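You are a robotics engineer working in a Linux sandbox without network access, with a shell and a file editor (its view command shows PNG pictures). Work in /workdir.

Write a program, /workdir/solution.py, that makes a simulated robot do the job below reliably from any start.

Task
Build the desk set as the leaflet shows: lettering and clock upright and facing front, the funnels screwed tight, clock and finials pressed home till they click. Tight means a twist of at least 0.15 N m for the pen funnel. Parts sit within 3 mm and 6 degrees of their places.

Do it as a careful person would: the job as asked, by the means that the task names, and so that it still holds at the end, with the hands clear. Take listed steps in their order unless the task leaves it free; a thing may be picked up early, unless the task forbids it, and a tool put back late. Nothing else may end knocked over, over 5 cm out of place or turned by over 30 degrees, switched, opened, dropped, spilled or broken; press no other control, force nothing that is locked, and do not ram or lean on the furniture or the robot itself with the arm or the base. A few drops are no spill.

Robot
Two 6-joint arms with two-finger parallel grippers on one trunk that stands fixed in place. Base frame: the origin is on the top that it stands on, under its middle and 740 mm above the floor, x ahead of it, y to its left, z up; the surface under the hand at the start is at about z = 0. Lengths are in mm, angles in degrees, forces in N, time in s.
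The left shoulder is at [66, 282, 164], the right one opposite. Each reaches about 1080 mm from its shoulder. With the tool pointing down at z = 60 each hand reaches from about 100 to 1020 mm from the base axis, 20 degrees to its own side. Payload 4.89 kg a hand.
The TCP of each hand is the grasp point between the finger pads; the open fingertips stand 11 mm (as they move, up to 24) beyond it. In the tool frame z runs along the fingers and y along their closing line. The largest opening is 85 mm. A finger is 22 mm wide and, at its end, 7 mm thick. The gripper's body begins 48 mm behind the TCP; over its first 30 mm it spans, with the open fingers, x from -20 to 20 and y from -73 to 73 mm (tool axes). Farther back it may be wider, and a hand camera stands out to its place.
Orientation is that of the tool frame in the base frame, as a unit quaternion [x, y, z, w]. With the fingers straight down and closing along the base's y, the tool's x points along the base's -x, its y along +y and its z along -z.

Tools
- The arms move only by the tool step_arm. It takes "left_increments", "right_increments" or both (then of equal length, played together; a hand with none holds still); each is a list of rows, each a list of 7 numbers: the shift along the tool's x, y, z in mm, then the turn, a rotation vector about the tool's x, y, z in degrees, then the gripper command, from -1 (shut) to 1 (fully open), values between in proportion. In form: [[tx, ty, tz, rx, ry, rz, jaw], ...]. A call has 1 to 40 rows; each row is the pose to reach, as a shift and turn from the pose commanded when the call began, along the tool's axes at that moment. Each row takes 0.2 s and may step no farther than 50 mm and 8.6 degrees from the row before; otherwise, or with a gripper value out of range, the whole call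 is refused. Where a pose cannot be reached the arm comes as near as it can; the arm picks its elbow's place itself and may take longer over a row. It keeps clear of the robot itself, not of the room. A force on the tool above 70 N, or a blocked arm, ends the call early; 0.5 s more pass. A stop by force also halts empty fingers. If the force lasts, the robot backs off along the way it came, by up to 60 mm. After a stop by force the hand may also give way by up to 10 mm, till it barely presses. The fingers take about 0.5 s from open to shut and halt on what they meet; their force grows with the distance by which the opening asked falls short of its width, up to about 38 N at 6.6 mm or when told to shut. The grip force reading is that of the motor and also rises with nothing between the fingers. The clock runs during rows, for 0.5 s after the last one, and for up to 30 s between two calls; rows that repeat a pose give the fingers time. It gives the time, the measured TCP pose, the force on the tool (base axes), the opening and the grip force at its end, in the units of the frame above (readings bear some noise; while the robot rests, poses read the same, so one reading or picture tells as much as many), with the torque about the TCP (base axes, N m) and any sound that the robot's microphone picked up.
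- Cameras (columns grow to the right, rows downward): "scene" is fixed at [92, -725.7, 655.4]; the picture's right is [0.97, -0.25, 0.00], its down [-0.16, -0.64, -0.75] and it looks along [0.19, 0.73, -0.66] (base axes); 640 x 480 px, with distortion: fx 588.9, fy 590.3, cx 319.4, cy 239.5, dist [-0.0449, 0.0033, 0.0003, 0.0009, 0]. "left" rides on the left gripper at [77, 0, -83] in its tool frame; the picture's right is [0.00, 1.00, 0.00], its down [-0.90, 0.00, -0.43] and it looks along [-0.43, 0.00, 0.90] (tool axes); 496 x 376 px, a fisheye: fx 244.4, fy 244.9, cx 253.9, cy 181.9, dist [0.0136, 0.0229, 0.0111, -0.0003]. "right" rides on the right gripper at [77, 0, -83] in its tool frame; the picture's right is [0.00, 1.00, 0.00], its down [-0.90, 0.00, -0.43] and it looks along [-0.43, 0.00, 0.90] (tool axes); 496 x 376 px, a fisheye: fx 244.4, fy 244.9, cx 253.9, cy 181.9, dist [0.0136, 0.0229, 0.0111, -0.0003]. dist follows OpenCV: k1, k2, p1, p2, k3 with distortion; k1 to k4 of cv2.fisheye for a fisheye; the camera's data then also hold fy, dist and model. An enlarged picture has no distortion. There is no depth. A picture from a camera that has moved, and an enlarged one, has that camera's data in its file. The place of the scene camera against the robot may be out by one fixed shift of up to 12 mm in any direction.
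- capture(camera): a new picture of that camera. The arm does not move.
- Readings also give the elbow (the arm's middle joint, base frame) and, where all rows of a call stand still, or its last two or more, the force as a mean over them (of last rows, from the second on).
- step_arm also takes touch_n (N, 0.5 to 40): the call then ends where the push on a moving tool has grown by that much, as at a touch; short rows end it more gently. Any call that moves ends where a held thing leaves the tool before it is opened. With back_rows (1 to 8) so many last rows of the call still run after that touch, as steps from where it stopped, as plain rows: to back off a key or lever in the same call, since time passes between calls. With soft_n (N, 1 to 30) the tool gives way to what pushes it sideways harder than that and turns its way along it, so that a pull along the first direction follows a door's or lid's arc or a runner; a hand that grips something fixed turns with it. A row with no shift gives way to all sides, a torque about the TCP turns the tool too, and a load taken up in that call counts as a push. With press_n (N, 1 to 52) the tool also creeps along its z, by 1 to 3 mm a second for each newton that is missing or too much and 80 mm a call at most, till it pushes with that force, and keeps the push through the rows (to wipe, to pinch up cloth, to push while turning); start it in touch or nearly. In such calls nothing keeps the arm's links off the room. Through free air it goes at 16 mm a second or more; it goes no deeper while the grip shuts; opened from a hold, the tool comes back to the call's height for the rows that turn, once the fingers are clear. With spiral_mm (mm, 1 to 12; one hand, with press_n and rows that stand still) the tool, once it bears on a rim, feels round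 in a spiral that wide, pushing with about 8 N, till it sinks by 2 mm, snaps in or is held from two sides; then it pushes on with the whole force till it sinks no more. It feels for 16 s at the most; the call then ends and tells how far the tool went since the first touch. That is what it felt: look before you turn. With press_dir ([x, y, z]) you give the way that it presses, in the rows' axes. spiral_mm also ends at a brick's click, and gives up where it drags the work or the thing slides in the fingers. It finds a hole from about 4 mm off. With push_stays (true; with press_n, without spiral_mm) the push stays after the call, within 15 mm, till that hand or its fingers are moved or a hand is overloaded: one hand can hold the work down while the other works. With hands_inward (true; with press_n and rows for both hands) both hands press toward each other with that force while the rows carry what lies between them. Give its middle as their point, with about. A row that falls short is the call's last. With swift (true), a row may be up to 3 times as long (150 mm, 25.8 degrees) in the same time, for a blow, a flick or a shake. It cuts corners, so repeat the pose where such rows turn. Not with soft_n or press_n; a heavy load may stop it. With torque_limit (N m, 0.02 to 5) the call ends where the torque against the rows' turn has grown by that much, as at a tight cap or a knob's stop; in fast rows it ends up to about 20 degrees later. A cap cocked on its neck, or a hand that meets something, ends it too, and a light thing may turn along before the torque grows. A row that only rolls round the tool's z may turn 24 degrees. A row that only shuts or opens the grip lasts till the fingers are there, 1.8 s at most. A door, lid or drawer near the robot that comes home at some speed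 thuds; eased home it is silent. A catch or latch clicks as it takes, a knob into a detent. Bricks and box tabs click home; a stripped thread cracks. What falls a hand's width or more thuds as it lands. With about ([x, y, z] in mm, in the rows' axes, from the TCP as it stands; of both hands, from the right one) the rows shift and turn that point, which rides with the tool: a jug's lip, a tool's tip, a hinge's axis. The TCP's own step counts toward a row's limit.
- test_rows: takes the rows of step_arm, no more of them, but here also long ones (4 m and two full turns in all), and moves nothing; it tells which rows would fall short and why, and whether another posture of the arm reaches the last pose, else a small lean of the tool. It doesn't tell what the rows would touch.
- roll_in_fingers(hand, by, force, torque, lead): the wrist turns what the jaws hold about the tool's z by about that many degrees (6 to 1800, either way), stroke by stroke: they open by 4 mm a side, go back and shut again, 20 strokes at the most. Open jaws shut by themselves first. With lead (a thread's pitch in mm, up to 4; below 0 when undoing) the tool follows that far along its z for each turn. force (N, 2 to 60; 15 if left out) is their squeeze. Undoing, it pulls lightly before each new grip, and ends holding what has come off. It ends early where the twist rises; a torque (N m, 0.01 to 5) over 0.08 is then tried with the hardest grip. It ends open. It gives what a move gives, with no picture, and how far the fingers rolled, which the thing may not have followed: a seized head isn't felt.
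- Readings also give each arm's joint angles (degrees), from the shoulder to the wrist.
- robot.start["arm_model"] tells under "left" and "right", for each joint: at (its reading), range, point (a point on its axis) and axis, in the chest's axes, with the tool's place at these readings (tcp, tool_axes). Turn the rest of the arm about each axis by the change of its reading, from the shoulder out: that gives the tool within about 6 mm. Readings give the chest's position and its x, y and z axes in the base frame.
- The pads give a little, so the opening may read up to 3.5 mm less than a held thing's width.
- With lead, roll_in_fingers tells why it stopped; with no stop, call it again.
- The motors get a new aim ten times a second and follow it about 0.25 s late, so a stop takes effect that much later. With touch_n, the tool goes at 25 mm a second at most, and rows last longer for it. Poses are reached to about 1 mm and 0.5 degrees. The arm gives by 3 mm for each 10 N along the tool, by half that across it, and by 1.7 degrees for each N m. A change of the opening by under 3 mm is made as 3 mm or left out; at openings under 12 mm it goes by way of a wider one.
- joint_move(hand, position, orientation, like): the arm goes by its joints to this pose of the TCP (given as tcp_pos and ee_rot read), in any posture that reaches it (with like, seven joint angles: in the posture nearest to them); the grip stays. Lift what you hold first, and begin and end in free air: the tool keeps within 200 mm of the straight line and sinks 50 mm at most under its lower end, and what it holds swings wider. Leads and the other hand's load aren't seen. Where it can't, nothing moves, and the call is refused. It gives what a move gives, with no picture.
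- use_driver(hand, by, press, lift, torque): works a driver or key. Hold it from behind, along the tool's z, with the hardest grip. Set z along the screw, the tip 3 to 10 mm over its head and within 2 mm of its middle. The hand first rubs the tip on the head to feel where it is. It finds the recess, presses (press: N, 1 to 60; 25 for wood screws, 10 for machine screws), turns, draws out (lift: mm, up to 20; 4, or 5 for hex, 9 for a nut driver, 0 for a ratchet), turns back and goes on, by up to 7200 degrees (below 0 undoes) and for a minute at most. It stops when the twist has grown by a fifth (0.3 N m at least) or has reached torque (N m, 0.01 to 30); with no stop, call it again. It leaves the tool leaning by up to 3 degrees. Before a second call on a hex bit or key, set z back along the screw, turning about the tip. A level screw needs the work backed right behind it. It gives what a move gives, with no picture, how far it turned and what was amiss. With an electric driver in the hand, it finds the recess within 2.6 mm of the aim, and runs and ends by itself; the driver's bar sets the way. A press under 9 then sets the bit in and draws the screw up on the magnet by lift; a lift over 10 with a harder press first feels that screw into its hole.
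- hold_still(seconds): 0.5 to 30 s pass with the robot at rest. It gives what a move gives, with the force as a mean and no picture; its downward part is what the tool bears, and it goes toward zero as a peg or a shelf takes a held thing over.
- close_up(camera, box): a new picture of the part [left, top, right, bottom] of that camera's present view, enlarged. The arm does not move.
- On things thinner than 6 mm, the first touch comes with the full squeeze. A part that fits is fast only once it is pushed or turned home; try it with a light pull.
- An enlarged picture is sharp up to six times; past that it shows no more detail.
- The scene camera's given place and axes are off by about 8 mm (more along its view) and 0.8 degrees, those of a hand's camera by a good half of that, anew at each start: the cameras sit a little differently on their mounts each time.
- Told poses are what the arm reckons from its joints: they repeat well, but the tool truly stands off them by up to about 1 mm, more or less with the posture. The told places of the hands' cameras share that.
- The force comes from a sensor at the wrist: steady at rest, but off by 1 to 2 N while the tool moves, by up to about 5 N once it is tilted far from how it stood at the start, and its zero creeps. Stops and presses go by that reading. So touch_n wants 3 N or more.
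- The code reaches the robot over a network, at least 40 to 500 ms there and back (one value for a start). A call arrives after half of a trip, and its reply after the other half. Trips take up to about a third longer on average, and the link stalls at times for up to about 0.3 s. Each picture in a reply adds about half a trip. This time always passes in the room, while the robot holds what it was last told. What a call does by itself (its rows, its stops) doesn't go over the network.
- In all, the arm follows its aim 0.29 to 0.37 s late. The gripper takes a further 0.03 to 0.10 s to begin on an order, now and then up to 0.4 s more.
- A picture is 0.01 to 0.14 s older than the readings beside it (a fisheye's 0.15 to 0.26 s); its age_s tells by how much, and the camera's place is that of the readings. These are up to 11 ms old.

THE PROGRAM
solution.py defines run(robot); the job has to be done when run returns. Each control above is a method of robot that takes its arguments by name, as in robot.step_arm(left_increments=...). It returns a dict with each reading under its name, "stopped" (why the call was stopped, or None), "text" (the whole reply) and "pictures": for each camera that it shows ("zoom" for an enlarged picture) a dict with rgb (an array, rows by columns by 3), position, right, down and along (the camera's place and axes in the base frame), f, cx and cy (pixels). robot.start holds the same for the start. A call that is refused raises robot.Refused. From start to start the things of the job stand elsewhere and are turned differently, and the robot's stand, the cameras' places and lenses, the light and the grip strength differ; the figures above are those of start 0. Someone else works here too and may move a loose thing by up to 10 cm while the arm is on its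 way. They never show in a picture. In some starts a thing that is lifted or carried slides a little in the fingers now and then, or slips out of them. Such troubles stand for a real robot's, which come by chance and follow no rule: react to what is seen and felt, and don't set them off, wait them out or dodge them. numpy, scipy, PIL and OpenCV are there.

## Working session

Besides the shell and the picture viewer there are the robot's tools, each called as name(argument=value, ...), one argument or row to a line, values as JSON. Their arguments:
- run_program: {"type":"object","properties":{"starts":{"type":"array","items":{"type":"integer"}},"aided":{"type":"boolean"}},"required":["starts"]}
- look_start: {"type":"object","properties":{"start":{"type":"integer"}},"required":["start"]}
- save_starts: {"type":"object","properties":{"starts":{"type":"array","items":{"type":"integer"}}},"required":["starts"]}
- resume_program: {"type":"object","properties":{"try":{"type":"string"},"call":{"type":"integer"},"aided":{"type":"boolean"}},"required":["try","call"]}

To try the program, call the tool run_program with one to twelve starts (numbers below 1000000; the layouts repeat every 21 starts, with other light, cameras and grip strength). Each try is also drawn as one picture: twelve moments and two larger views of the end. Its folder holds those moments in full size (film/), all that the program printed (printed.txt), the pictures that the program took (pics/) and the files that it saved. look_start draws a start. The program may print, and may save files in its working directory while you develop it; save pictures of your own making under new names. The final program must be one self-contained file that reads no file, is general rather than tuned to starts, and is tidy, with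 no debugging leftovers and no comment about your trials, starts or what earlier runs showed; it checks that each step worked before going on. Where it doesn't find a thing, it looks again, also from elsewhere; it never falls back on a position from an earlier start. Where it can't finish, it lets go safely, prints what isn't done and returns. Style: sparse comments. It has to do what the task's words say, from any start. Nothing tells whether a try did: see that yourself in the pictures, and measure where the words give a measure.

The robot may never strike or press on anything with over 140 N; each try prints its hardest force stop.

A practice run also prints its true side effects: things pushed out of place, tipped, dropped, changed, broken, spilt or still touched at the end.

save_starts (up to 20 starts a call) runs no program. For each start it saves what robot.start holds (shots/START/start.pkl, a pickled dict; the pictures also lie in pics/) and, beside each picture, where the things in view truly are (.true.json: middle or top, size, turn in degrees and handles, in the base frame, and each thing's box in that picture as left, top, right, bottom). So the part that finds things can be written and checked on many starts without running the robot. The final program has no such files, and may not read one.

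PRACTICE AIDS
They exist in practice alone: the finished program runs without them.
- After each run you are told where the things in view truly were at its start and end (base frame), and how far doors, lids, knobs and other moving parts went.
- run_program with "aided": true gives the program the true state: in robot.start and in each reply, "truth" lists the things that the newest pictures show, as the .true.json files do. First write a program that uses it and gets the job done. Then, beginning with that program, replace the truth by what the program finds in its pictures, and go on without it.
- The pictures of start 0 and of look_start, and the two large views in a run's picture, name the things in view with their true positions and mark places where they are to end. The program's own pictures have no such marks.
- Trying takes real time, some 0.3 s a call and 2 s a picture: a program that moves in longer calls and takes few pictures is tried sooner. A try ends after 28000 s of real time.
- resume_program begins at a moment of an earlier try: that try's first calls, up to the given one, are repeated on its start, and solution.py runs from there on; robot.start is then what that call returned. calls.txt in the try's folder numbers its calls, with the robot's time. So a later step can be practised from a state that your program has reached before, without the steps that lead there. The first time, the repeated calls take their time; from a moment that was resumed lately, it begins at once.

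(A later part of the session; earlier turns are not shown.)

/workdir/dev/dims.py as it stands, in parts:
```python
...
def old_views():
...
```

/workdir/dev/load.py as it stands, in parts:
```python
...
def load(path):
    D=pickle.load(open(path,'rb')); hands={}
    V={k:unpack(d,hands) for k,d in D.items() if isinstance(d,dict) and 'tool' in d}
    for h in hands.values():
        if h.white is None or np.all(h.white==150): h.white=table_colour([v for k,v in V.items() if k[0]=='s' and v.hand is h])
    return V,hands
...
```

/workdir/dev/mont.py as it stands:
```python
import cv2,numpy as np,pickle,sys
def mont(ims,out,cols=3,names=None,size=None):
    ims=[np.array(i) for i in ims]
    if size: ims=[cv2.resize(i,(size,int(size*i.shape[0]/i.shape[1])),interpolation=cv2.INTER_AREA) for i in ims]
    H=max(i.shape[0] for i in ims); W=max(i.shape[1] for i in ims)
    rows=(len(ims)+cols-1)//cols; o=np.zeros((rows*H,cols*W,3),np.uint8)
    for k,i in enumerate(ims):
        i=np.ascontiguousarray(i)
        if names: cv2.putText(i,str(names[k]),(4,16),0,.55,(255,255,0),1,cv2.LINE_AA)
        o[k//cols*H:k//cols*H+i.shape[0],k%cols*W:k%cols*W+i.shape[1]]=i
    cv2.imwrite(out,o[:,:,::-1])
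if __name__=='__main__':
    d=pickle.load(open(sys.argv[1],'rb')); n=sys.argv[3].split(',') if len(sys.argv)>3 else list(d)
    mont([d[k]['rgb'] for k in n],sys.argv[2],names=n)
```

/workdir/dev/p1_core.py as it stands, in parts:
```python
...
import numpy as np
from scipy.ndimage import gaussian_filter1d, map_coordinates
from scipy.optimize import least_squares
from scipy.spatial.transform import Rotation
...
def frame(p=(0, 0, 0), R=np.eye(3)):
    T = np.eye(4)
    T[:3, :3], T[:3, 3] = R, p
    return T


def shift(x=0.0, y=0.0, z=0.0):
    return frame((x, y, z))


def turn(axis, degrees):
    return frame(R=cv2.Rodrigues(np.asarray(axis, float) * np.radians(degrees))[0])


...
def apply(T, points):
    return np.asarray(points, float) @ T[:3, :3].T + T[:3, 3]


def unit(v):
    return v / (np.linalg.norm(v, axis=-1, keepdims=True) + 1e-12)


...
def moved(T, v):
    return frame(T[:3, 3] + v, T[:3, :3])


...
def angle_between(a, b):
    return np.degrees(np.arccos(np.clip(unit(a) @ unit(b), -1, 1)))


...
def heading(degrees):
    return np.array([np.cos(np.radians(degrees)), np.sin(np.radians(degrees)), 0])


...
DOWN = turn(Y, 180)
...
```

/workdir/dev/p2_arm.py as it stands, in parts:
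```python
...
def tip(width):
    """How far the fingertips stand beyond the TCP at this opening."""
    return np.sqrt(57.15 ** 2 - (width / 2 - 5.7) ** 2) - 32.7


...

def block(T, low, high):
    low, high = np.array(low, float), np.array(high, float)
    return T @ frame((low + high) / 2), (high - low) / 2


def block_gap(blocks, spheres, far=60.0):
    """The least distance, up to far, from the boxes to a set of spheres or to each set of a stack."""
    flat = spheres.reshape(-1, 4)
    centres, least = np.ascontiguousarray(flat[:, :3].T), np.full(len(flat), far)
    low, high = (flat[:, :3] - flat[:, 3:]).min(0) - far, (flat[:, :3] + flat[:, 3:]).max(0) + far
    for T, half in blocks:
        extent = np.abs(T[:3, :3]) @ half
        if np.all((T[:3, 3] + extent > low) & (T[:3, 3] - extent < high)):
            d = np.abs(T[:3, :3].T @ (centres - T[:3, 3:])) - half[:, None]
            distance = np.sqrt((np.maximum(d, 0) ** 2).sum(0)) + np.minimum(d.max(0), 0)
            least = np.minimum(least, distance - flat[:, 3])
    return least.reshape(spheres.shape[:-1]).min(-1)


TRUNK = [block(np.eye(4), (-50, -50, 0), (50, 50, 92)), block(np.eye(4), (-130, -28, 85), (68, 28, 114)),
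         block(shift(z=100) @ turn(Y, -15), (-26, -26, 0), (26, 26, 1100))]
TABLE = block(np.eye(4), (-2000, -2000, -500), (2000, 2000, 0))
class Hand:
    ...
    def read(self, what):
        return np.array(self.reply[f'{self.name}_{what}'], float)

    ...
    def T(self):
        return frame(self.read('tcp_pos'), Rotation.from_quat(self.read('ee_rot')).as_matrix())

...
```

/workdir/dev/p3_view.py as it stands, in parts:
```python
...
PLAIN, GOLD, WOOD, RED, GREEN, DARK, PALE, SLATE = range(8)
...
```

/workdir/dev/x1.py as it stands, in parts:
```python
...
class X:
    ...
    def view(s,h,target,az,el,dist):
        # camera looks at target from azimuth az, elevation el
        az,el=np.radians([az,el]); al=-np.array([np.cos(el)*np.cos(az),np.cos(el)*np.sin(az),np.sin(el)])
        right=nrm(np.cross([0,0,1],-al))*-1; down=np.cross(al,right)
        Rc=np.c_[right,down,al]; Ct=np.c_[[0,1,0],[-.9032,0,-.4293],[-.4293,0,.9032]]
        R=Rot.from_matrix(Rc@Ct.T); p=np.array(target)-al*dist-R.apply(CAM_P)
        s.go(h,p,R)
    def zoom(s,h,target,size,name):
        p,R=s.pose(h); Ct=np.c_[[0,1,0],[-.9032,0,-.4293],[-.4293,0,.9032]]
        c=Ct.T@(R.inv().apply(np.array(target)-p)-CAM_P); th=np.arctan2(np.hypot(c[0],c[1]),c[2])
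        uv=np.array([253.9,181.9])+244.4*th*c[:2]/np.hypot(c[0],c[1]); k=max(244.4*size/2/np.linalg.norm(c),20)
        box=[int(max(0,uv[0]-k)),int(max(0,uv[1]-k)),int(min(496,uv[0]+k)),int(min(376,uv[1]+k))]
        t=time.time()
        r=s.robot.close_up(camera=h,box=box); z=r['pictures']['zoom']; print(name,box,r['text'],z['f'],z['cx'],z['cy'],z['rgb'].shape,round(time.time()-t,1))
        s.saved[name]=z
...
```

View /workdir/pics/a.png

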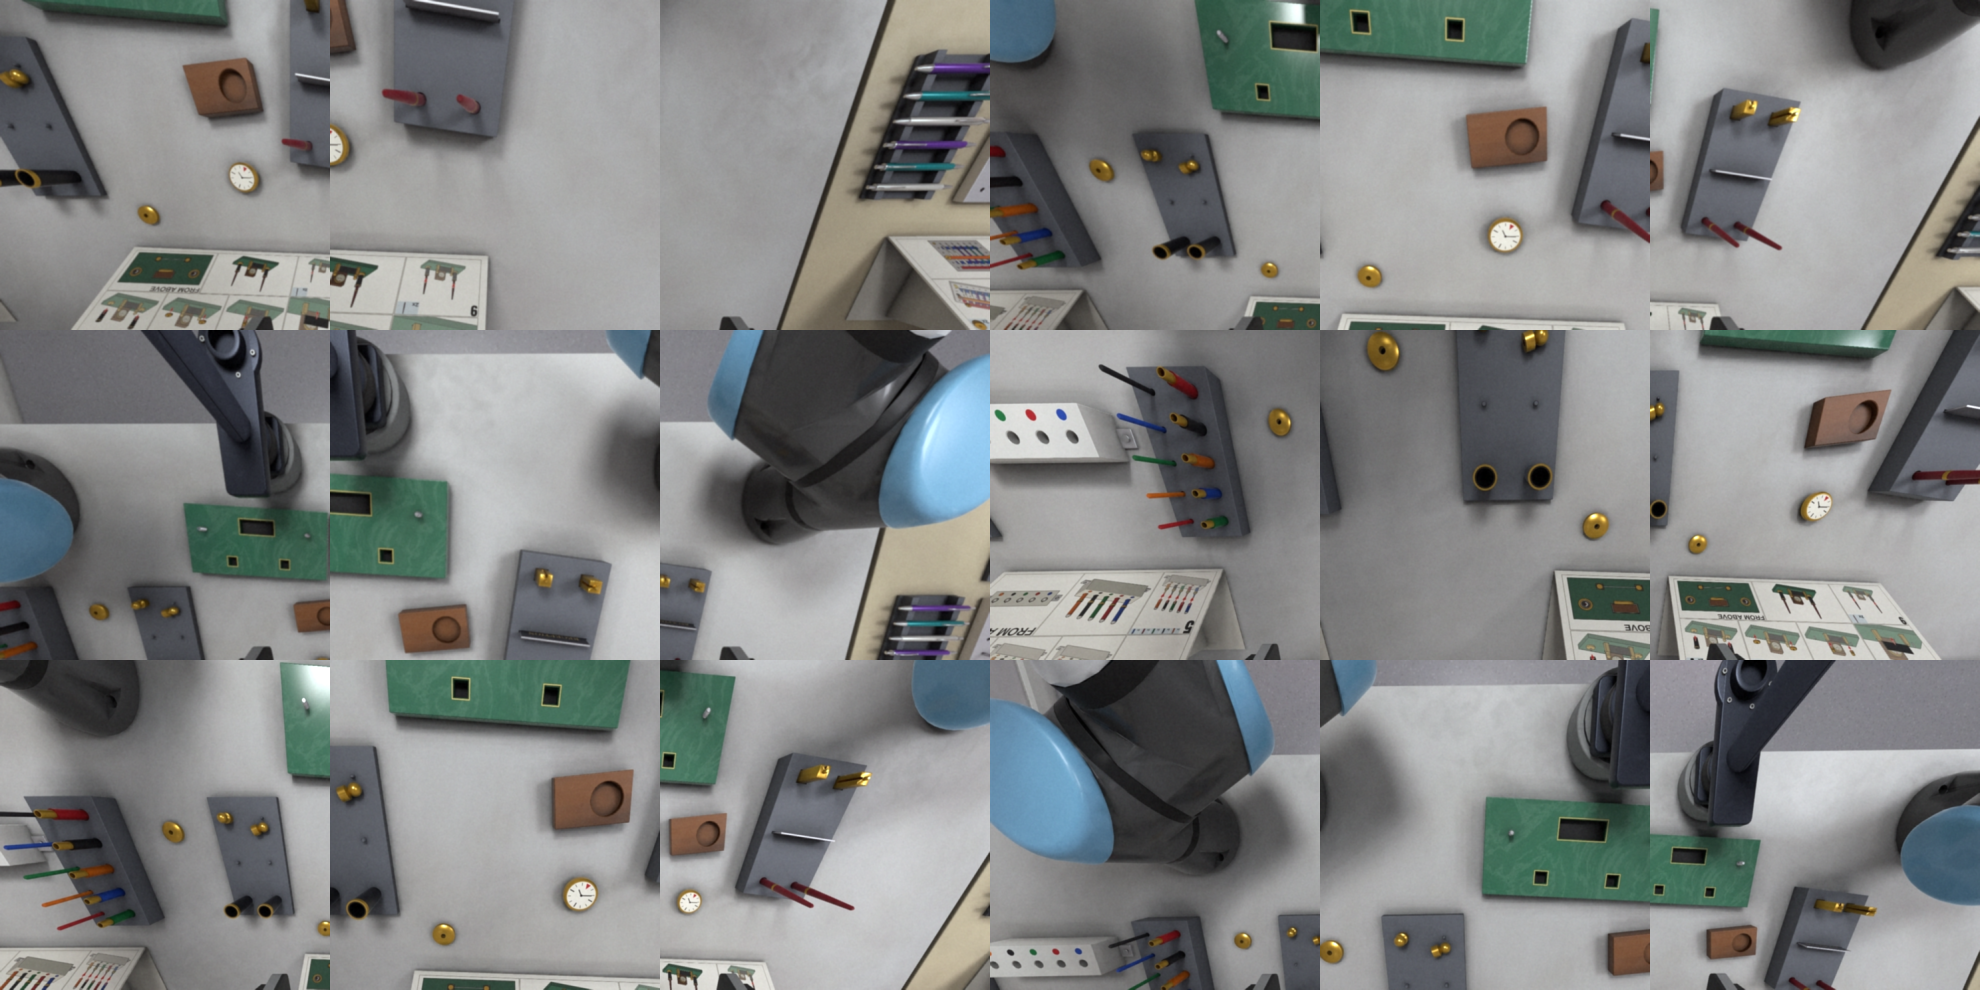

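View /workdir/pics/b.png

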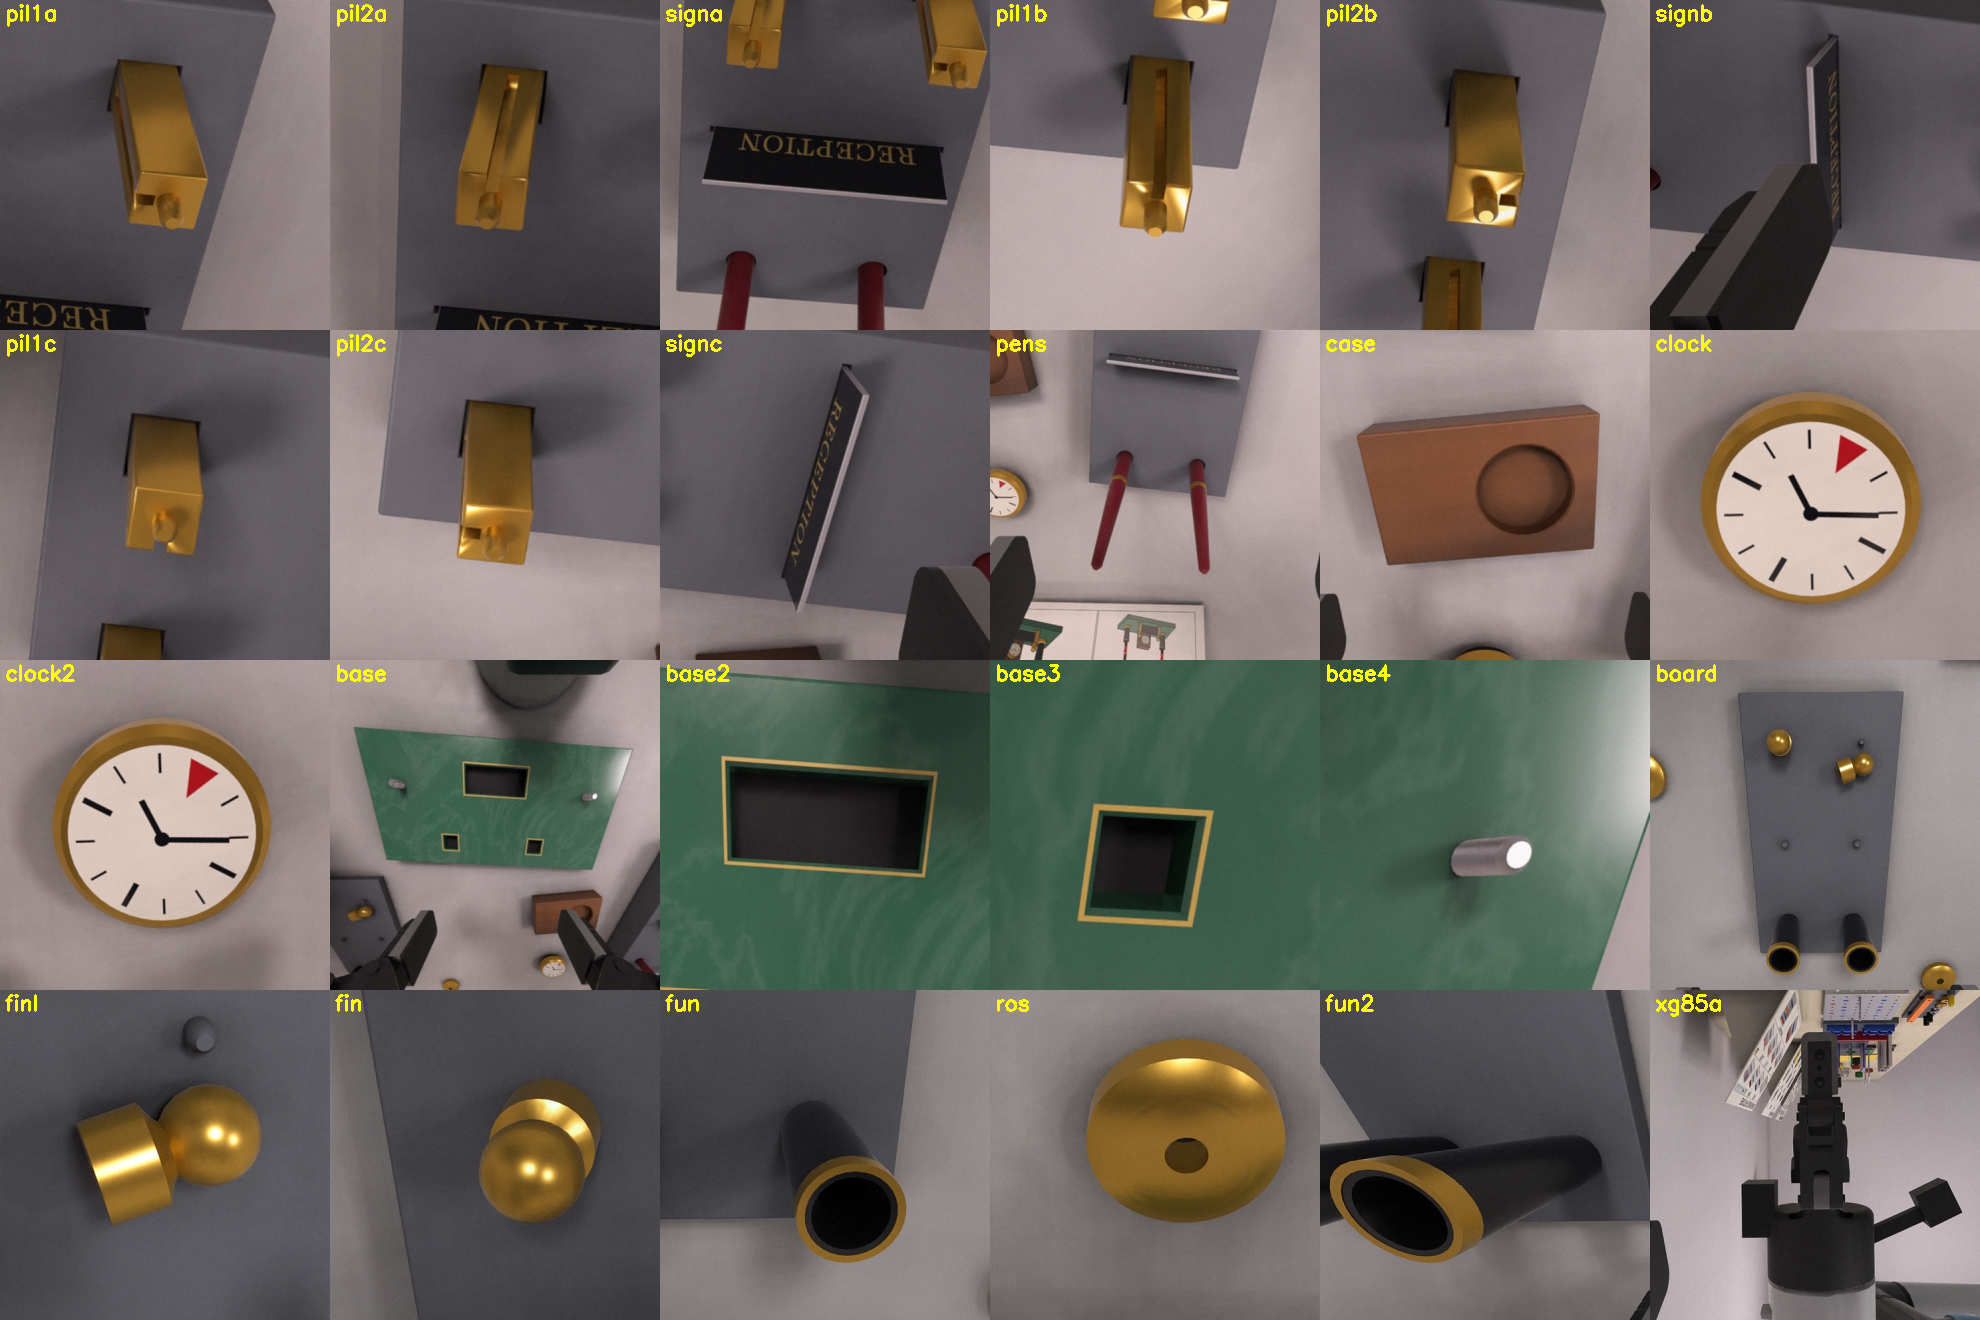

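```bash
cd /workdir && ls runs/002_start1 runs/002_start1/pics runs/003_start3 runs/003_start3/pics; python3 - <<'E'
import json
d=json.load(open('/workdir/shots/3/pics/000_scene.true.json'))
print(d.keys())
for t in d['things']: print(t)
print({k:v for k,v in d.items() if k!='things'})
E
```

```text
runs/002_start1:
pics

runs/002_start1/pics:
000_left.json
000_left.png
000_right.json
000_right.png
000_scene.json
000_scene.png

runs/003_start3:
calls.txt
film
film.png
pics
printed.txt
solution.py

runs/003_start3/pics:
000_left.json
000_left.png
000_right.json
000_right.png
000_scene.json
000_scene.png
002_left.json
002_left.png
003_zoom.json
003_zoom.png
004_zoom.json
004_zoom.png
005_zoom.json
005_zoom.png
006_zoom.json
006_zoom.png
007_zoom.json
007_zoom.png
008_zoom.json
008_zoom.png
009_zoom.json
009_zoom.png
010_zoom.json
010_zoom.png
dict_keys(['time_s', 'things'])
{'name': 'marble base', 'centre': [135.0, -31.0, 20.0], 'size': [240.0, 116.0, 39.0], 'yaw': 86.0, 'tilt': 0, 'foot_top_z': [0.0, 39.0], 'box': [272, 289, 394, 349]}
{'name': 'brass rosette', 'centre': [448.0, -121.0, 5.0], 'size': [32.0, 32.0, 9.0], 'yaw': 38.0, 'tilt': 0, 'foot_top_z': [0.0, 9.0], 'box': [356, 173, 371, 187]}
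{'name': 'desk pen', 'centre': [350.0, 237.0, 81.0], 'size': [11.0, 11.0, 150.0], 'yaw': -98.0, 'tilt': 2, 'foot_top_z': [6.0, 156.0], 'box': [187, 197, 203, 225]}
{'name': 'slotted pillar', 'centre': [202.0, 260.0, 51.0], 'size': [14.0, 14.0, 58.0], 'yaw': -98.0, 'tilt': 0, 'foot_top_z': [22.0, 80.0], 'box': [178, 282, 191, 295]}
{'name': 'brass rosette', 'centre': [265.0, -367.0, 5.0], 'size': [32.0, 32.0, 9.0], 'yaw': 14.0, 'tilt': 0, 'foot_top_z': [0.0, 9.0], 'box': [477, 244, 492, 259]}
{'name': 'desk pen', 'centre': [344.0, 183.0, 81.0], 'size': [11.0, 11.0, 150.0], 'yaw': -98.0, 'tilt': 2, 'foot_top_z': [6.0, 156.0], 'box': [214, 197, 229, 227]}
{'name': 'slotted pillar', 'centre': [194.0, 204.0, 51.0], 'size': [14.0, 14.0, 58.0], 'yaw': 172.0, 'tilt': 0, 'foot_top_z': [22.0, 80.0], 'box': [207, 285, 219, 297]}
{'name': 'engraved sign', 'centre': [272.0, 222.0, 41.0], 'size': [85.0, 2.0, 34.0], 'yaw': -98.0, 'tilt': 0, 'foot_top_z': [24.0, 58.0], 'box': [184, 251, 227, 259]}
{'name': 'clock case', 'centre': [271.0, 67.0, 11.0], 'size': [56.0, 88.0, 22.0], 'yaw': 5.0, 'tilt': 0, 'foot_top_z': [0.0, 22.0], 'box': [259, 241, 305, 274]}
{'name': 'pen funnel', 'centre': [384.0, -207.0, 42.0], 'size': [24.0, 24.0, 60.0], 'yaw': -90.0, 'tilt': 0, 'foot_top_z': [12.0, 72.0], 'box': [401, 186, 416, 207]}
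{'name': 'ball finial', 'centre': [259.0, -210.0, 19.0], 'size': [16.0, 16.0, 25.0], 'yaw': 22.0, 'tilt': 95, 'foot_top_z': [7.0, 32.0], 'box': [408, 249, 421, 260]}
{'name': 'pen funnel', 'centre': [384.0, -263.0, 42.0], 'size': [24.0, 24.0, 60.0], 'yaw': -90.0, 'tilt': 0, 'foot_top_z': [12.0, 72.0], 'box': [426, 184, 442, 206]}
{'name': 'ball finial', 'centre': [244.0, -263.0, 25.0], 'size': [16.0, 16.0, 25.0], 'yaw': -90.0, 'tilt': 0, 'foot_top_z': [12.0, 37.0], 'box': [435, 256, 445, 266]}
{'name': 'clock insert', 'centre': [386.0, 68.0, 9.0], 'size': [45.0, 45.0, 17.0], 'yaw': 61.0, 'tilt': 0, 'foot_top_z': [0.0, 17.0], 'box': [270, 197, 291, 218]}
{'name': 'desk set leaflet', 'centre': [614.0, 36.0, 133.0], 'size': [420.0, 193.0, 265.0], 'yaw': -93.0, 'tilt': 0, 'foot_top_z': [0.0, 265.0], 'box': [179, 20, 395, 156]}
{'name': 'trim board', 'centre': [314.0, -235.0, 11.0], 'size': [110.0, 200.0, 22.0], 'yaw': -90.0, 'tilt': 0, 'foot_top_z': [0.0, 22.0], 'box': [391, 190, 453, 279]}
{'time_s': 0.0}
```

```bash
cd /workdir && python3 - <<'E'
import sys; sys.path.insert(0,'dev')
from mont import mont
import cv2,glob
fs=sorted(glob.glob('runs/003_start3/pics/*zoom.png'))
mont([cv2.imread(f)[...,::-1] for f in fs],'pics/a.png',cols=4)
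E
```

```text
(no output)
```

View /workdir/pics/a.png

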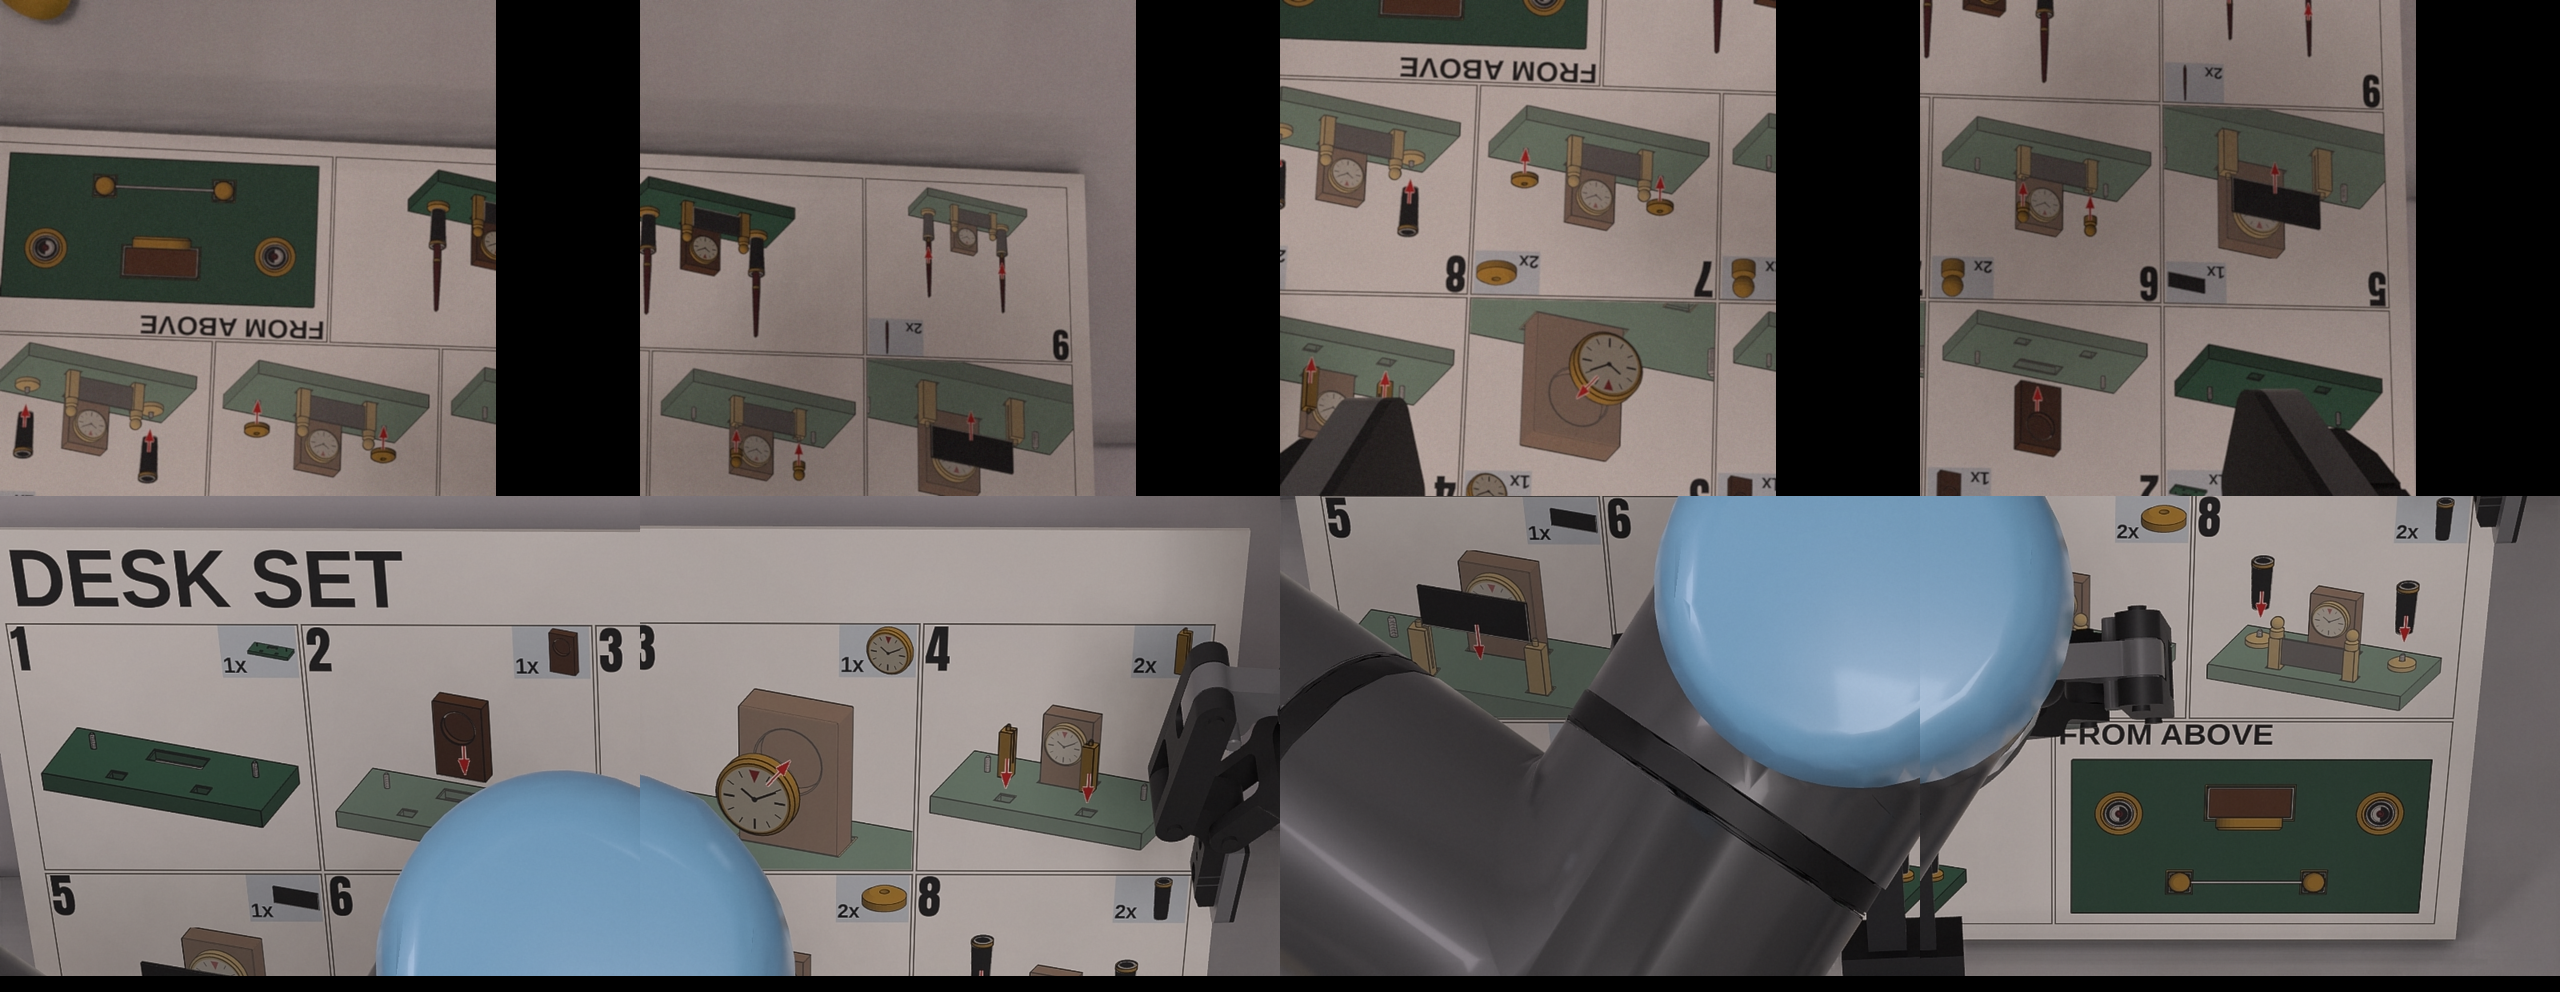

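```bash
cd /workdir && python3 - <<'E'
import re
p='dev/p2_arm.py'; s=open(p).read()
s=s.replace('''def block_gap(blocks, spheres, far=60.0):
    """The least distance, up to far, from the boxes to a set of spheres or to each set of a stack."""''','''def rod(radius, low, high, x=0.0, y=0.0):
    return shift(x, y, (low + high) / 2), np.array([radius, (high - low) / 2])


def block_gap(blocks, spheres, far=60.0):
    """The least distance, up to far, from blocks and rods to a set of spheres or to each set of a stack."""''')
s=s.replace('''        extent = np.abs(T[:3, :3]) @ half
        if np.all((T[:3, 3] + extent > low) & (T[:3, 3] - extent < high)):
            d = np.abs(T[:3, :3].T @ (centres - T[:3, 3:])) - half[:, None]
''','''        extent = np.abs(T[:3, :3]) @ half[[0, -2, -1]]
        if np.all((T[:3, 3] + extent > low) & (T[:3, 3] - extent < high)):
            d = np.abs(T[:3, :3].T @ (centres - T[:3, 3:]))
            d = (d if len(half) == 3 else np.array([np.hypot(d[0], d[1]), d[2]])) - half[:, None]
''')
s=s.replace('''def block(T, low, high):
    low, high''','''def block(low, high, T=np.eye(4)):
    low, high''')
s=s.replace("block(np.eye(4), ","block(").replace("block(shift(z=100) @ turn(Y, -15), (-26, -26, 0), (26, 26, 1100))","block((-26, -26, 0), (26, 26, 1100), shift(z=100) @ turn(Y, -15))")
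open(p,'w').write(s)
p='dev/p5_space.py'; s=open(p).read(); s=s.replace("block(np.eye(4), ","block("); open(p,'w').write(s)
p='dev/p1_core.py'; s=open(p).read(); s=s.replace("from scipy.ndimage import gaussian_filter1d, map_coordinates\n",""); open(p,'w').write(s)
E
cat > dev/p4_kinds.py <<'E'


# ---------------------------------------------------------------- the things
# A part's origin is the middle of its foot, z is up and -y is its front. The clock's z points out of its dial.

class Piece:
    """A convex part of a thing, or with a face a flat mark on it. Higher layers are drawn later."""

    def __init__(self, colour, points, layer=0, face=None, trust=1.0, against=None):
        self.colour, self.points, self.layer, self.face = colour, np.array(points, float), layer, face
        self.middle, self.trust, self.against = self.points.mean(0), trust, against


def lathe(*profile, sides=40):
    rim = np.array([heading(a) for a in np.arange(sides) * 360 / sides])
    return np.vstack([r * rim + z * Z for r, z in profile])


def ball(radius, z):
    return lathe(*[(radius * np.cos(a), z + radius * np.sin(a)) for a in np.linspace(-1.5, 1.5, 17)], sides=28)


def cuboid(low, high):
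    return np.unique(np.array(list(itertools.product(*zip(low, high))), float), axis=0)


def plate(x, y, z, half_x, half_y):
    return cuboid((x - half_x, y - half_y, z), (x + half_x, y + half_y, z))


class Grip:
    """The tool's pose in a part's frame: the fingers close across the point, and their tips stand beyond it."""

    def __init__(self, point, width, beyond, roll, tilt=0, aside=0.0, cost=0.0):
        self.tool = frame(point) @ turn(Z, roll) @ turn(Y, tilt) @ DOWN @ shift(aside, 0, beyond - tip(width))
        self.width, self.cost = width, cost


def corner_grip(point, width, roll, tilt, cost=0.0):
    """A slanting grip with the rounded corner of each pad that leads down the part's axis centred on the point."""
    return Grip(point, width, 4, roll, tilt, 7 * np.sign(tilt), cost)


class Kind:
    """What a thing looks like, the room it takes, how it may rest, and how it is held to fit it or to turn it."""

    def __init__(self, name, colours, pieces, blocks=None, ups=(Z,), twins=(), grips=(), turning=(), fixture=False):
        self.name, self.colours, self.pieces, self.fixture = name, colours, pieces, fixture
        self.points = np.vstack([p.points for p in pieces])
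        self.low, self.high = self.points.min(0), self.points.max(0)
        self.middle, self.radius = (self.low + self.high) / 2, np.linalg.norm(self.high - self.low) / 2
        self.blocks = blocks or [block(self.low, self.high)]
        self.round = len(self.blocks[0][1]) == 2
        self.rests = [self.resting(unit(np.array(up, float))) for up in ups]
        self.twins = [frame(self.middle) @ R @ frame(-self.middle) for R in (np.eye(4), *twins)]
        self.grips, self.turning = list(grips), list(turning)
        grid = [np.linspace(a + 2, b - 2, int((b - a) / 14) + 2) for a, b in zip(self.low, self.high)]
        self.beads = np.array([(*p, 2.0) for p in itertools.product(*grid)])

    def resting(self, up):
        """The pose on the level z = 0 with this direction of the part upward and its middle over the origin."""
        R = turn(unit(np.cross(up, Z)) if abs(up[2]) < 0.999 else Y, angle_between(up, Z))
        return moved(R, np.r_[-apply(R, self.middle)[:2], -apply(R, self.points)[:, 2].min()])


class Thing:
    def __init__(self, kind, T, sunk=-50.0, seat=None):
        self.kind, self.T, self.sunk, self.seat = kind, T, sunk, seat
        self.holder = None

    @property
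    def middle(self):
        return apply(self.T, self.kind.middle)

    def pose_in(self, view):
        return view.tool @ self.holder.held.pose if self.holder is view.hand else self.T

    def middle_in(self, view):
        return apply(self.pose_in(view), self.kind.middle)

    def blocks(self):
        return [(self.T @ T, half) for T, half in self.kind.blocks]


def socket(x, y, half_x, half_y):
    return [Piece(GOLD, plate(x, y, TOP, half_x + 1.15, half_y + 1.15), 1, Z),
            Piece(PLAIN, plate(x, y, TOP, half_x, half_y), 2, Z, against=GOLD)]


TOP, SOCKET_DEPTH, STUD_TOP = 22.0, 14.0, 39.0
CASE_AT, PILLARS_AT, STUDS_AT = (0, 26), [(-46, -34), (46, -34)], [(-88, 18), (88, 18)]
RACK_TOP, BOARD_TOP = 36.0, 12.0
ANY_ROLL, SLANTS = range(0, 360, 15), (35, 45, 55, -35, -45, -55)
HALF_TURNS = [turn(axis, 180) for axis in (X, Y, Z)]

FRAMES = socket(*CASE_AT, 29.4, 12.4) + socket(*PILLARS_AT[0], 8.17, 8.17) + socket(*PILLARS_AT[1], 8.17, 8.17)
SOCKETS = Kind('sockets', (GOLD, None), FRAMES, fixture=True)
BASE = Kind('base', (GREEN, None),
            [Piece(GREEN, cuboid((-120, -58, 0), (120, 58, TOP)), trust=0.3), *FRAMES,
             *[Piece(PLAIN, lathe((3, TOP), (3, 37.8), (1.8, STUD_TOP)) + (*at, 0), 3, against=GREEN) for at in STUDS_AT]],
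            [block((-120, -58, 0), (120, 58, TOP)), *[rod(3, TOP, STUD_TOP, *at) for at in STUDS_AT]], fixture=True)
RACK = Kind('rack', (SLATE, None), [Piece(SLATE, cuboid((-55, -100, 0), (55, 100, RACK_TOP)))], fixture=True)
BOARD = Kind('board', (SLATE, None), [Piece(SLATE, cuboid((-55, -100, 0), (55, 100, BOARD_TOP)))],
             [block((-55, -100, 0), (55, 100, BOARD_TOP)), *[rod(2.5, 0, 22, x, y) for x in (-28, 28) for y in (-70, 0, 70)]],
             fixture=True)
STRANGE_RACK = Kind('other rack', (SLATE, None), [Piece(SLATE, cuboid((-50, -105, 0), (50, 105, 37)))],
                    [block((-55, -110, 0), (55, 110, 125))], fixture=True)
LEAFLET = Kind('leaflet', (GREEN, None),
               [Piece(GREEN, apply(shift(y=-96.5) @ turn(X, 60), cuboid((58.5, 15.3, 0), (196.7, 81.9, 0))))],
               [block((-213, 0, -12), (213, 310, 3), shift(y=-96.5) @ turn(X, 60)),
                block((-213, -35, 0), (213, 100, 105)), block((-213, 20, 0), (213, 100, 205))], fixture=True)

CASE = Kind('clock case', (WOOD, None),
            [Piece(WOOD, cuboid((-28, -11, 0), (28, 11, 88))),
             Piece(WOOD, apply(shift(0, -11, 60) @ turn(X, 90), lathe((18.6, 0))), 1, -Y)],
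            ups=(-Y, Z, X), twins=HALF_TURNS,
            grips=[Grip((0, 0, 66), 56, 6, roll) for roll in (90, 270)],
            turning=[Grip((0, 0, 56), 56, 3, roll, tilt) for roll in (90, 270) for tilt in SLANTS]
            + [Grip((0, 0, 44), 56, 7, roll, tilt) for roll in (90, 270) for tilt in (90, -90)]
            + [Grip((0, 0, 30), 22, 14, roll, tilt) for roll in (0, 180) for tilt in SLANTS])
CLOCK = Kind('clock', (GOLD, PALE),
             [Piece(GOLD, lathe((17.5, 0), (18.5, 1), (18.5, 7.5)), trust=0.3),
              Piece(GOLD, lathe((22.5, 7.5), (22.5, 14.8), (21, 17))),
              Piece(PALE, lathe((19, 17)), 1, Z, against=GOLD),
              Piece(RED, [(0, 9.9, 17), (-3, 17.1, 17), (3, 17.1, 17)], 2, Z, trust=2)],
             [rod(22.5, 0, 17)],
             grips=[corner_grip((0, 0, 12), 45, 90, tilt, abs(tilt - 50) / 5) for tilt in (35, 42, 50, 57, 63)],
             turning=[Grip((0, 0, 12), 45, 8, roll) for roll in ANY_ROLL])
PILLAR = Kind('pillar', (GOLD, None),
              [Piece(GOLD, cuboid((-6.9, -6.9, 0), (6.9, 6.9, 52))),
               Piece(GOLD, plate(4.95, 0, 52, 1.95, 1.38), 1, Z),
               Piece(GOLD, cuboid((6.9, -1.38, 18), (6.9, 1.38, 52)), 1, X, trust=0.5),
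               Piece(GOLD, lathe((2.8, 52), (2.8, 56.2), (1.55, 58)), 2)],
              [block((-7, -7, 0), (7, 7, 52)), rod(2.8, 52, 58)],
              ups=(Z, X), twins=[turn(Z, a) for a in (90, 180, 270)],
              grips=[Grip((0, 0, 42), 14, 10, roll, cost=2 * (roll % 180 > 0)) for roll in (0, 90, 180, 270)],
              turning=[Grip((0, 0, 32), 14, -0.5, roll, tilt) for roll in (0, 90, 180, 270) for tilt in SLANTS]
              + [Grip((0, 0, 28), 14, 5, roll, tilt) for roll in (0, 90, 180, 270) for tilt in (90, -90)])
SIGN = Kind('sign', (DARK, None),
            [Piece(PLAIN, cuboid((-42.5, -1, 0), (42.5, 1, 34))),
             Piece(DARK, cuboid((-42.5, -1, 0), (42.5, -1, 34)), 1, -Y),
             Piece(PLAIN, plate(0, 0, 34, 42.5, 1), 2, Z)],
            ups=(-Y,), twins=[turn(Z, 180)],
            grips=[Grip((0, 0, 26), 2, 9, roll) for roll in (0, 180)])
FINIAL = Kind('finial', (GOLD, None),
              [Piece(GOLD, lathe((8, 0), (8, 8.85), (3.6, 11.3))), Piece(GOLD, ball(7.45, 17.4))],
              [rod(8, 0, 25)], ups=(Z, (1, 0, -0.05)),
              grips=[Grip((0, 0, 6), 16, 4, roll) for roll in ANY_ROLL],
              turning=[Grip((0, 0, 14.5), 16, 0.5, roll, tilt) for roll in (0, 180) for tilt in SLANTS]
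              + [Grip((0, 0, 10), 16, 6, roll, tilt) for roll in (0, 180) for tilt in (90, -90)])
ROSETTE = Kind('rosette', (GOLD, None),
               [Piece(GOLD, lathe((16, 0), (16, 6), (10, 8), (3.5, 9))), Piece(GOLD, lathe((3.46, 9)), 1, Z, trust=0.5)],
               [rod(16, 0, 9)], ups=(Z, (0.67, 0, 0.74)),
               grips=[Grip((0, 0, 4), 32, 3, roll) for roll in ANY_ROLL],
               turning=[Grip((0, 0, 5), 32, 2, roll, tilt) for roll in (0, 180) for tilt in (0, 15, -15, 30, -30)])
FUNNEL = Kind('funnel', (DARK, GOLD),
              [Piece(DARK, lathe((9.2, 0), (11.57, 55.2))), Piece(GOLD, lathe((12, 55.2), (12, 60))),
               Piece(DARK, lathe((10.2, 60)), 1, Z, against=GOLD)],
              [rod(12, 0, 60)], ups=(Z, (1, 0, 0.045), (1, 0, 0.3), (1, 0, -0.2)),
              grips=[Grip((0, 0, 50), 24, 12, roll) for roll in ANY_ROLL],
              turning=[Grip((0, 0, 40), 23, 3, roll, tilt) for roll in (0, 180) for tilt in SLANTS]
              + [Grip((0, 0, 36), 23, 7, roll, tilt) for roll in (0, 180) for tilt in (90, -90)])
PEN = Kind('pen', (RED, None),
           [Piece(GOLD, lathe((0.6, 0), (4.4, 14))), Piece(RED, lathe((4.4, 14), (5.2, 30), (5.2, 68))),
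            Piece(GOLD, lathe((5.7, 68), (5.7, 72.5))), Piece(RED, lathe((5.2, 72.5), (2.7, 148), (1.2, 150)))],
           [rod(5.7, 0, 150)], ups=((1, 0, 0.0),),
           grips=[Grip((0, 0, 112), 8, 12, roll) for roll in ANY_ROLL]
           + [Grip((0, 0, 92), 10, -2.5, roll, tilt, cost=20) for roll in (0, 180) for tilt in SLANTS],
           turning=[Grip((0, 0, 75), 11, 4, roll, tilt) for roll in (0, 180) for tilt in (90, -90)])
E
./py - <<'E'
from dims import *
out,V,H=old_views()
ks=[k for k in out if k[0]=='x'][4:]
mont([out[k].rgb for k in ks],'pics/a.png',cols=5,names=ks,size=330)
E
```

```text
(no output)
```

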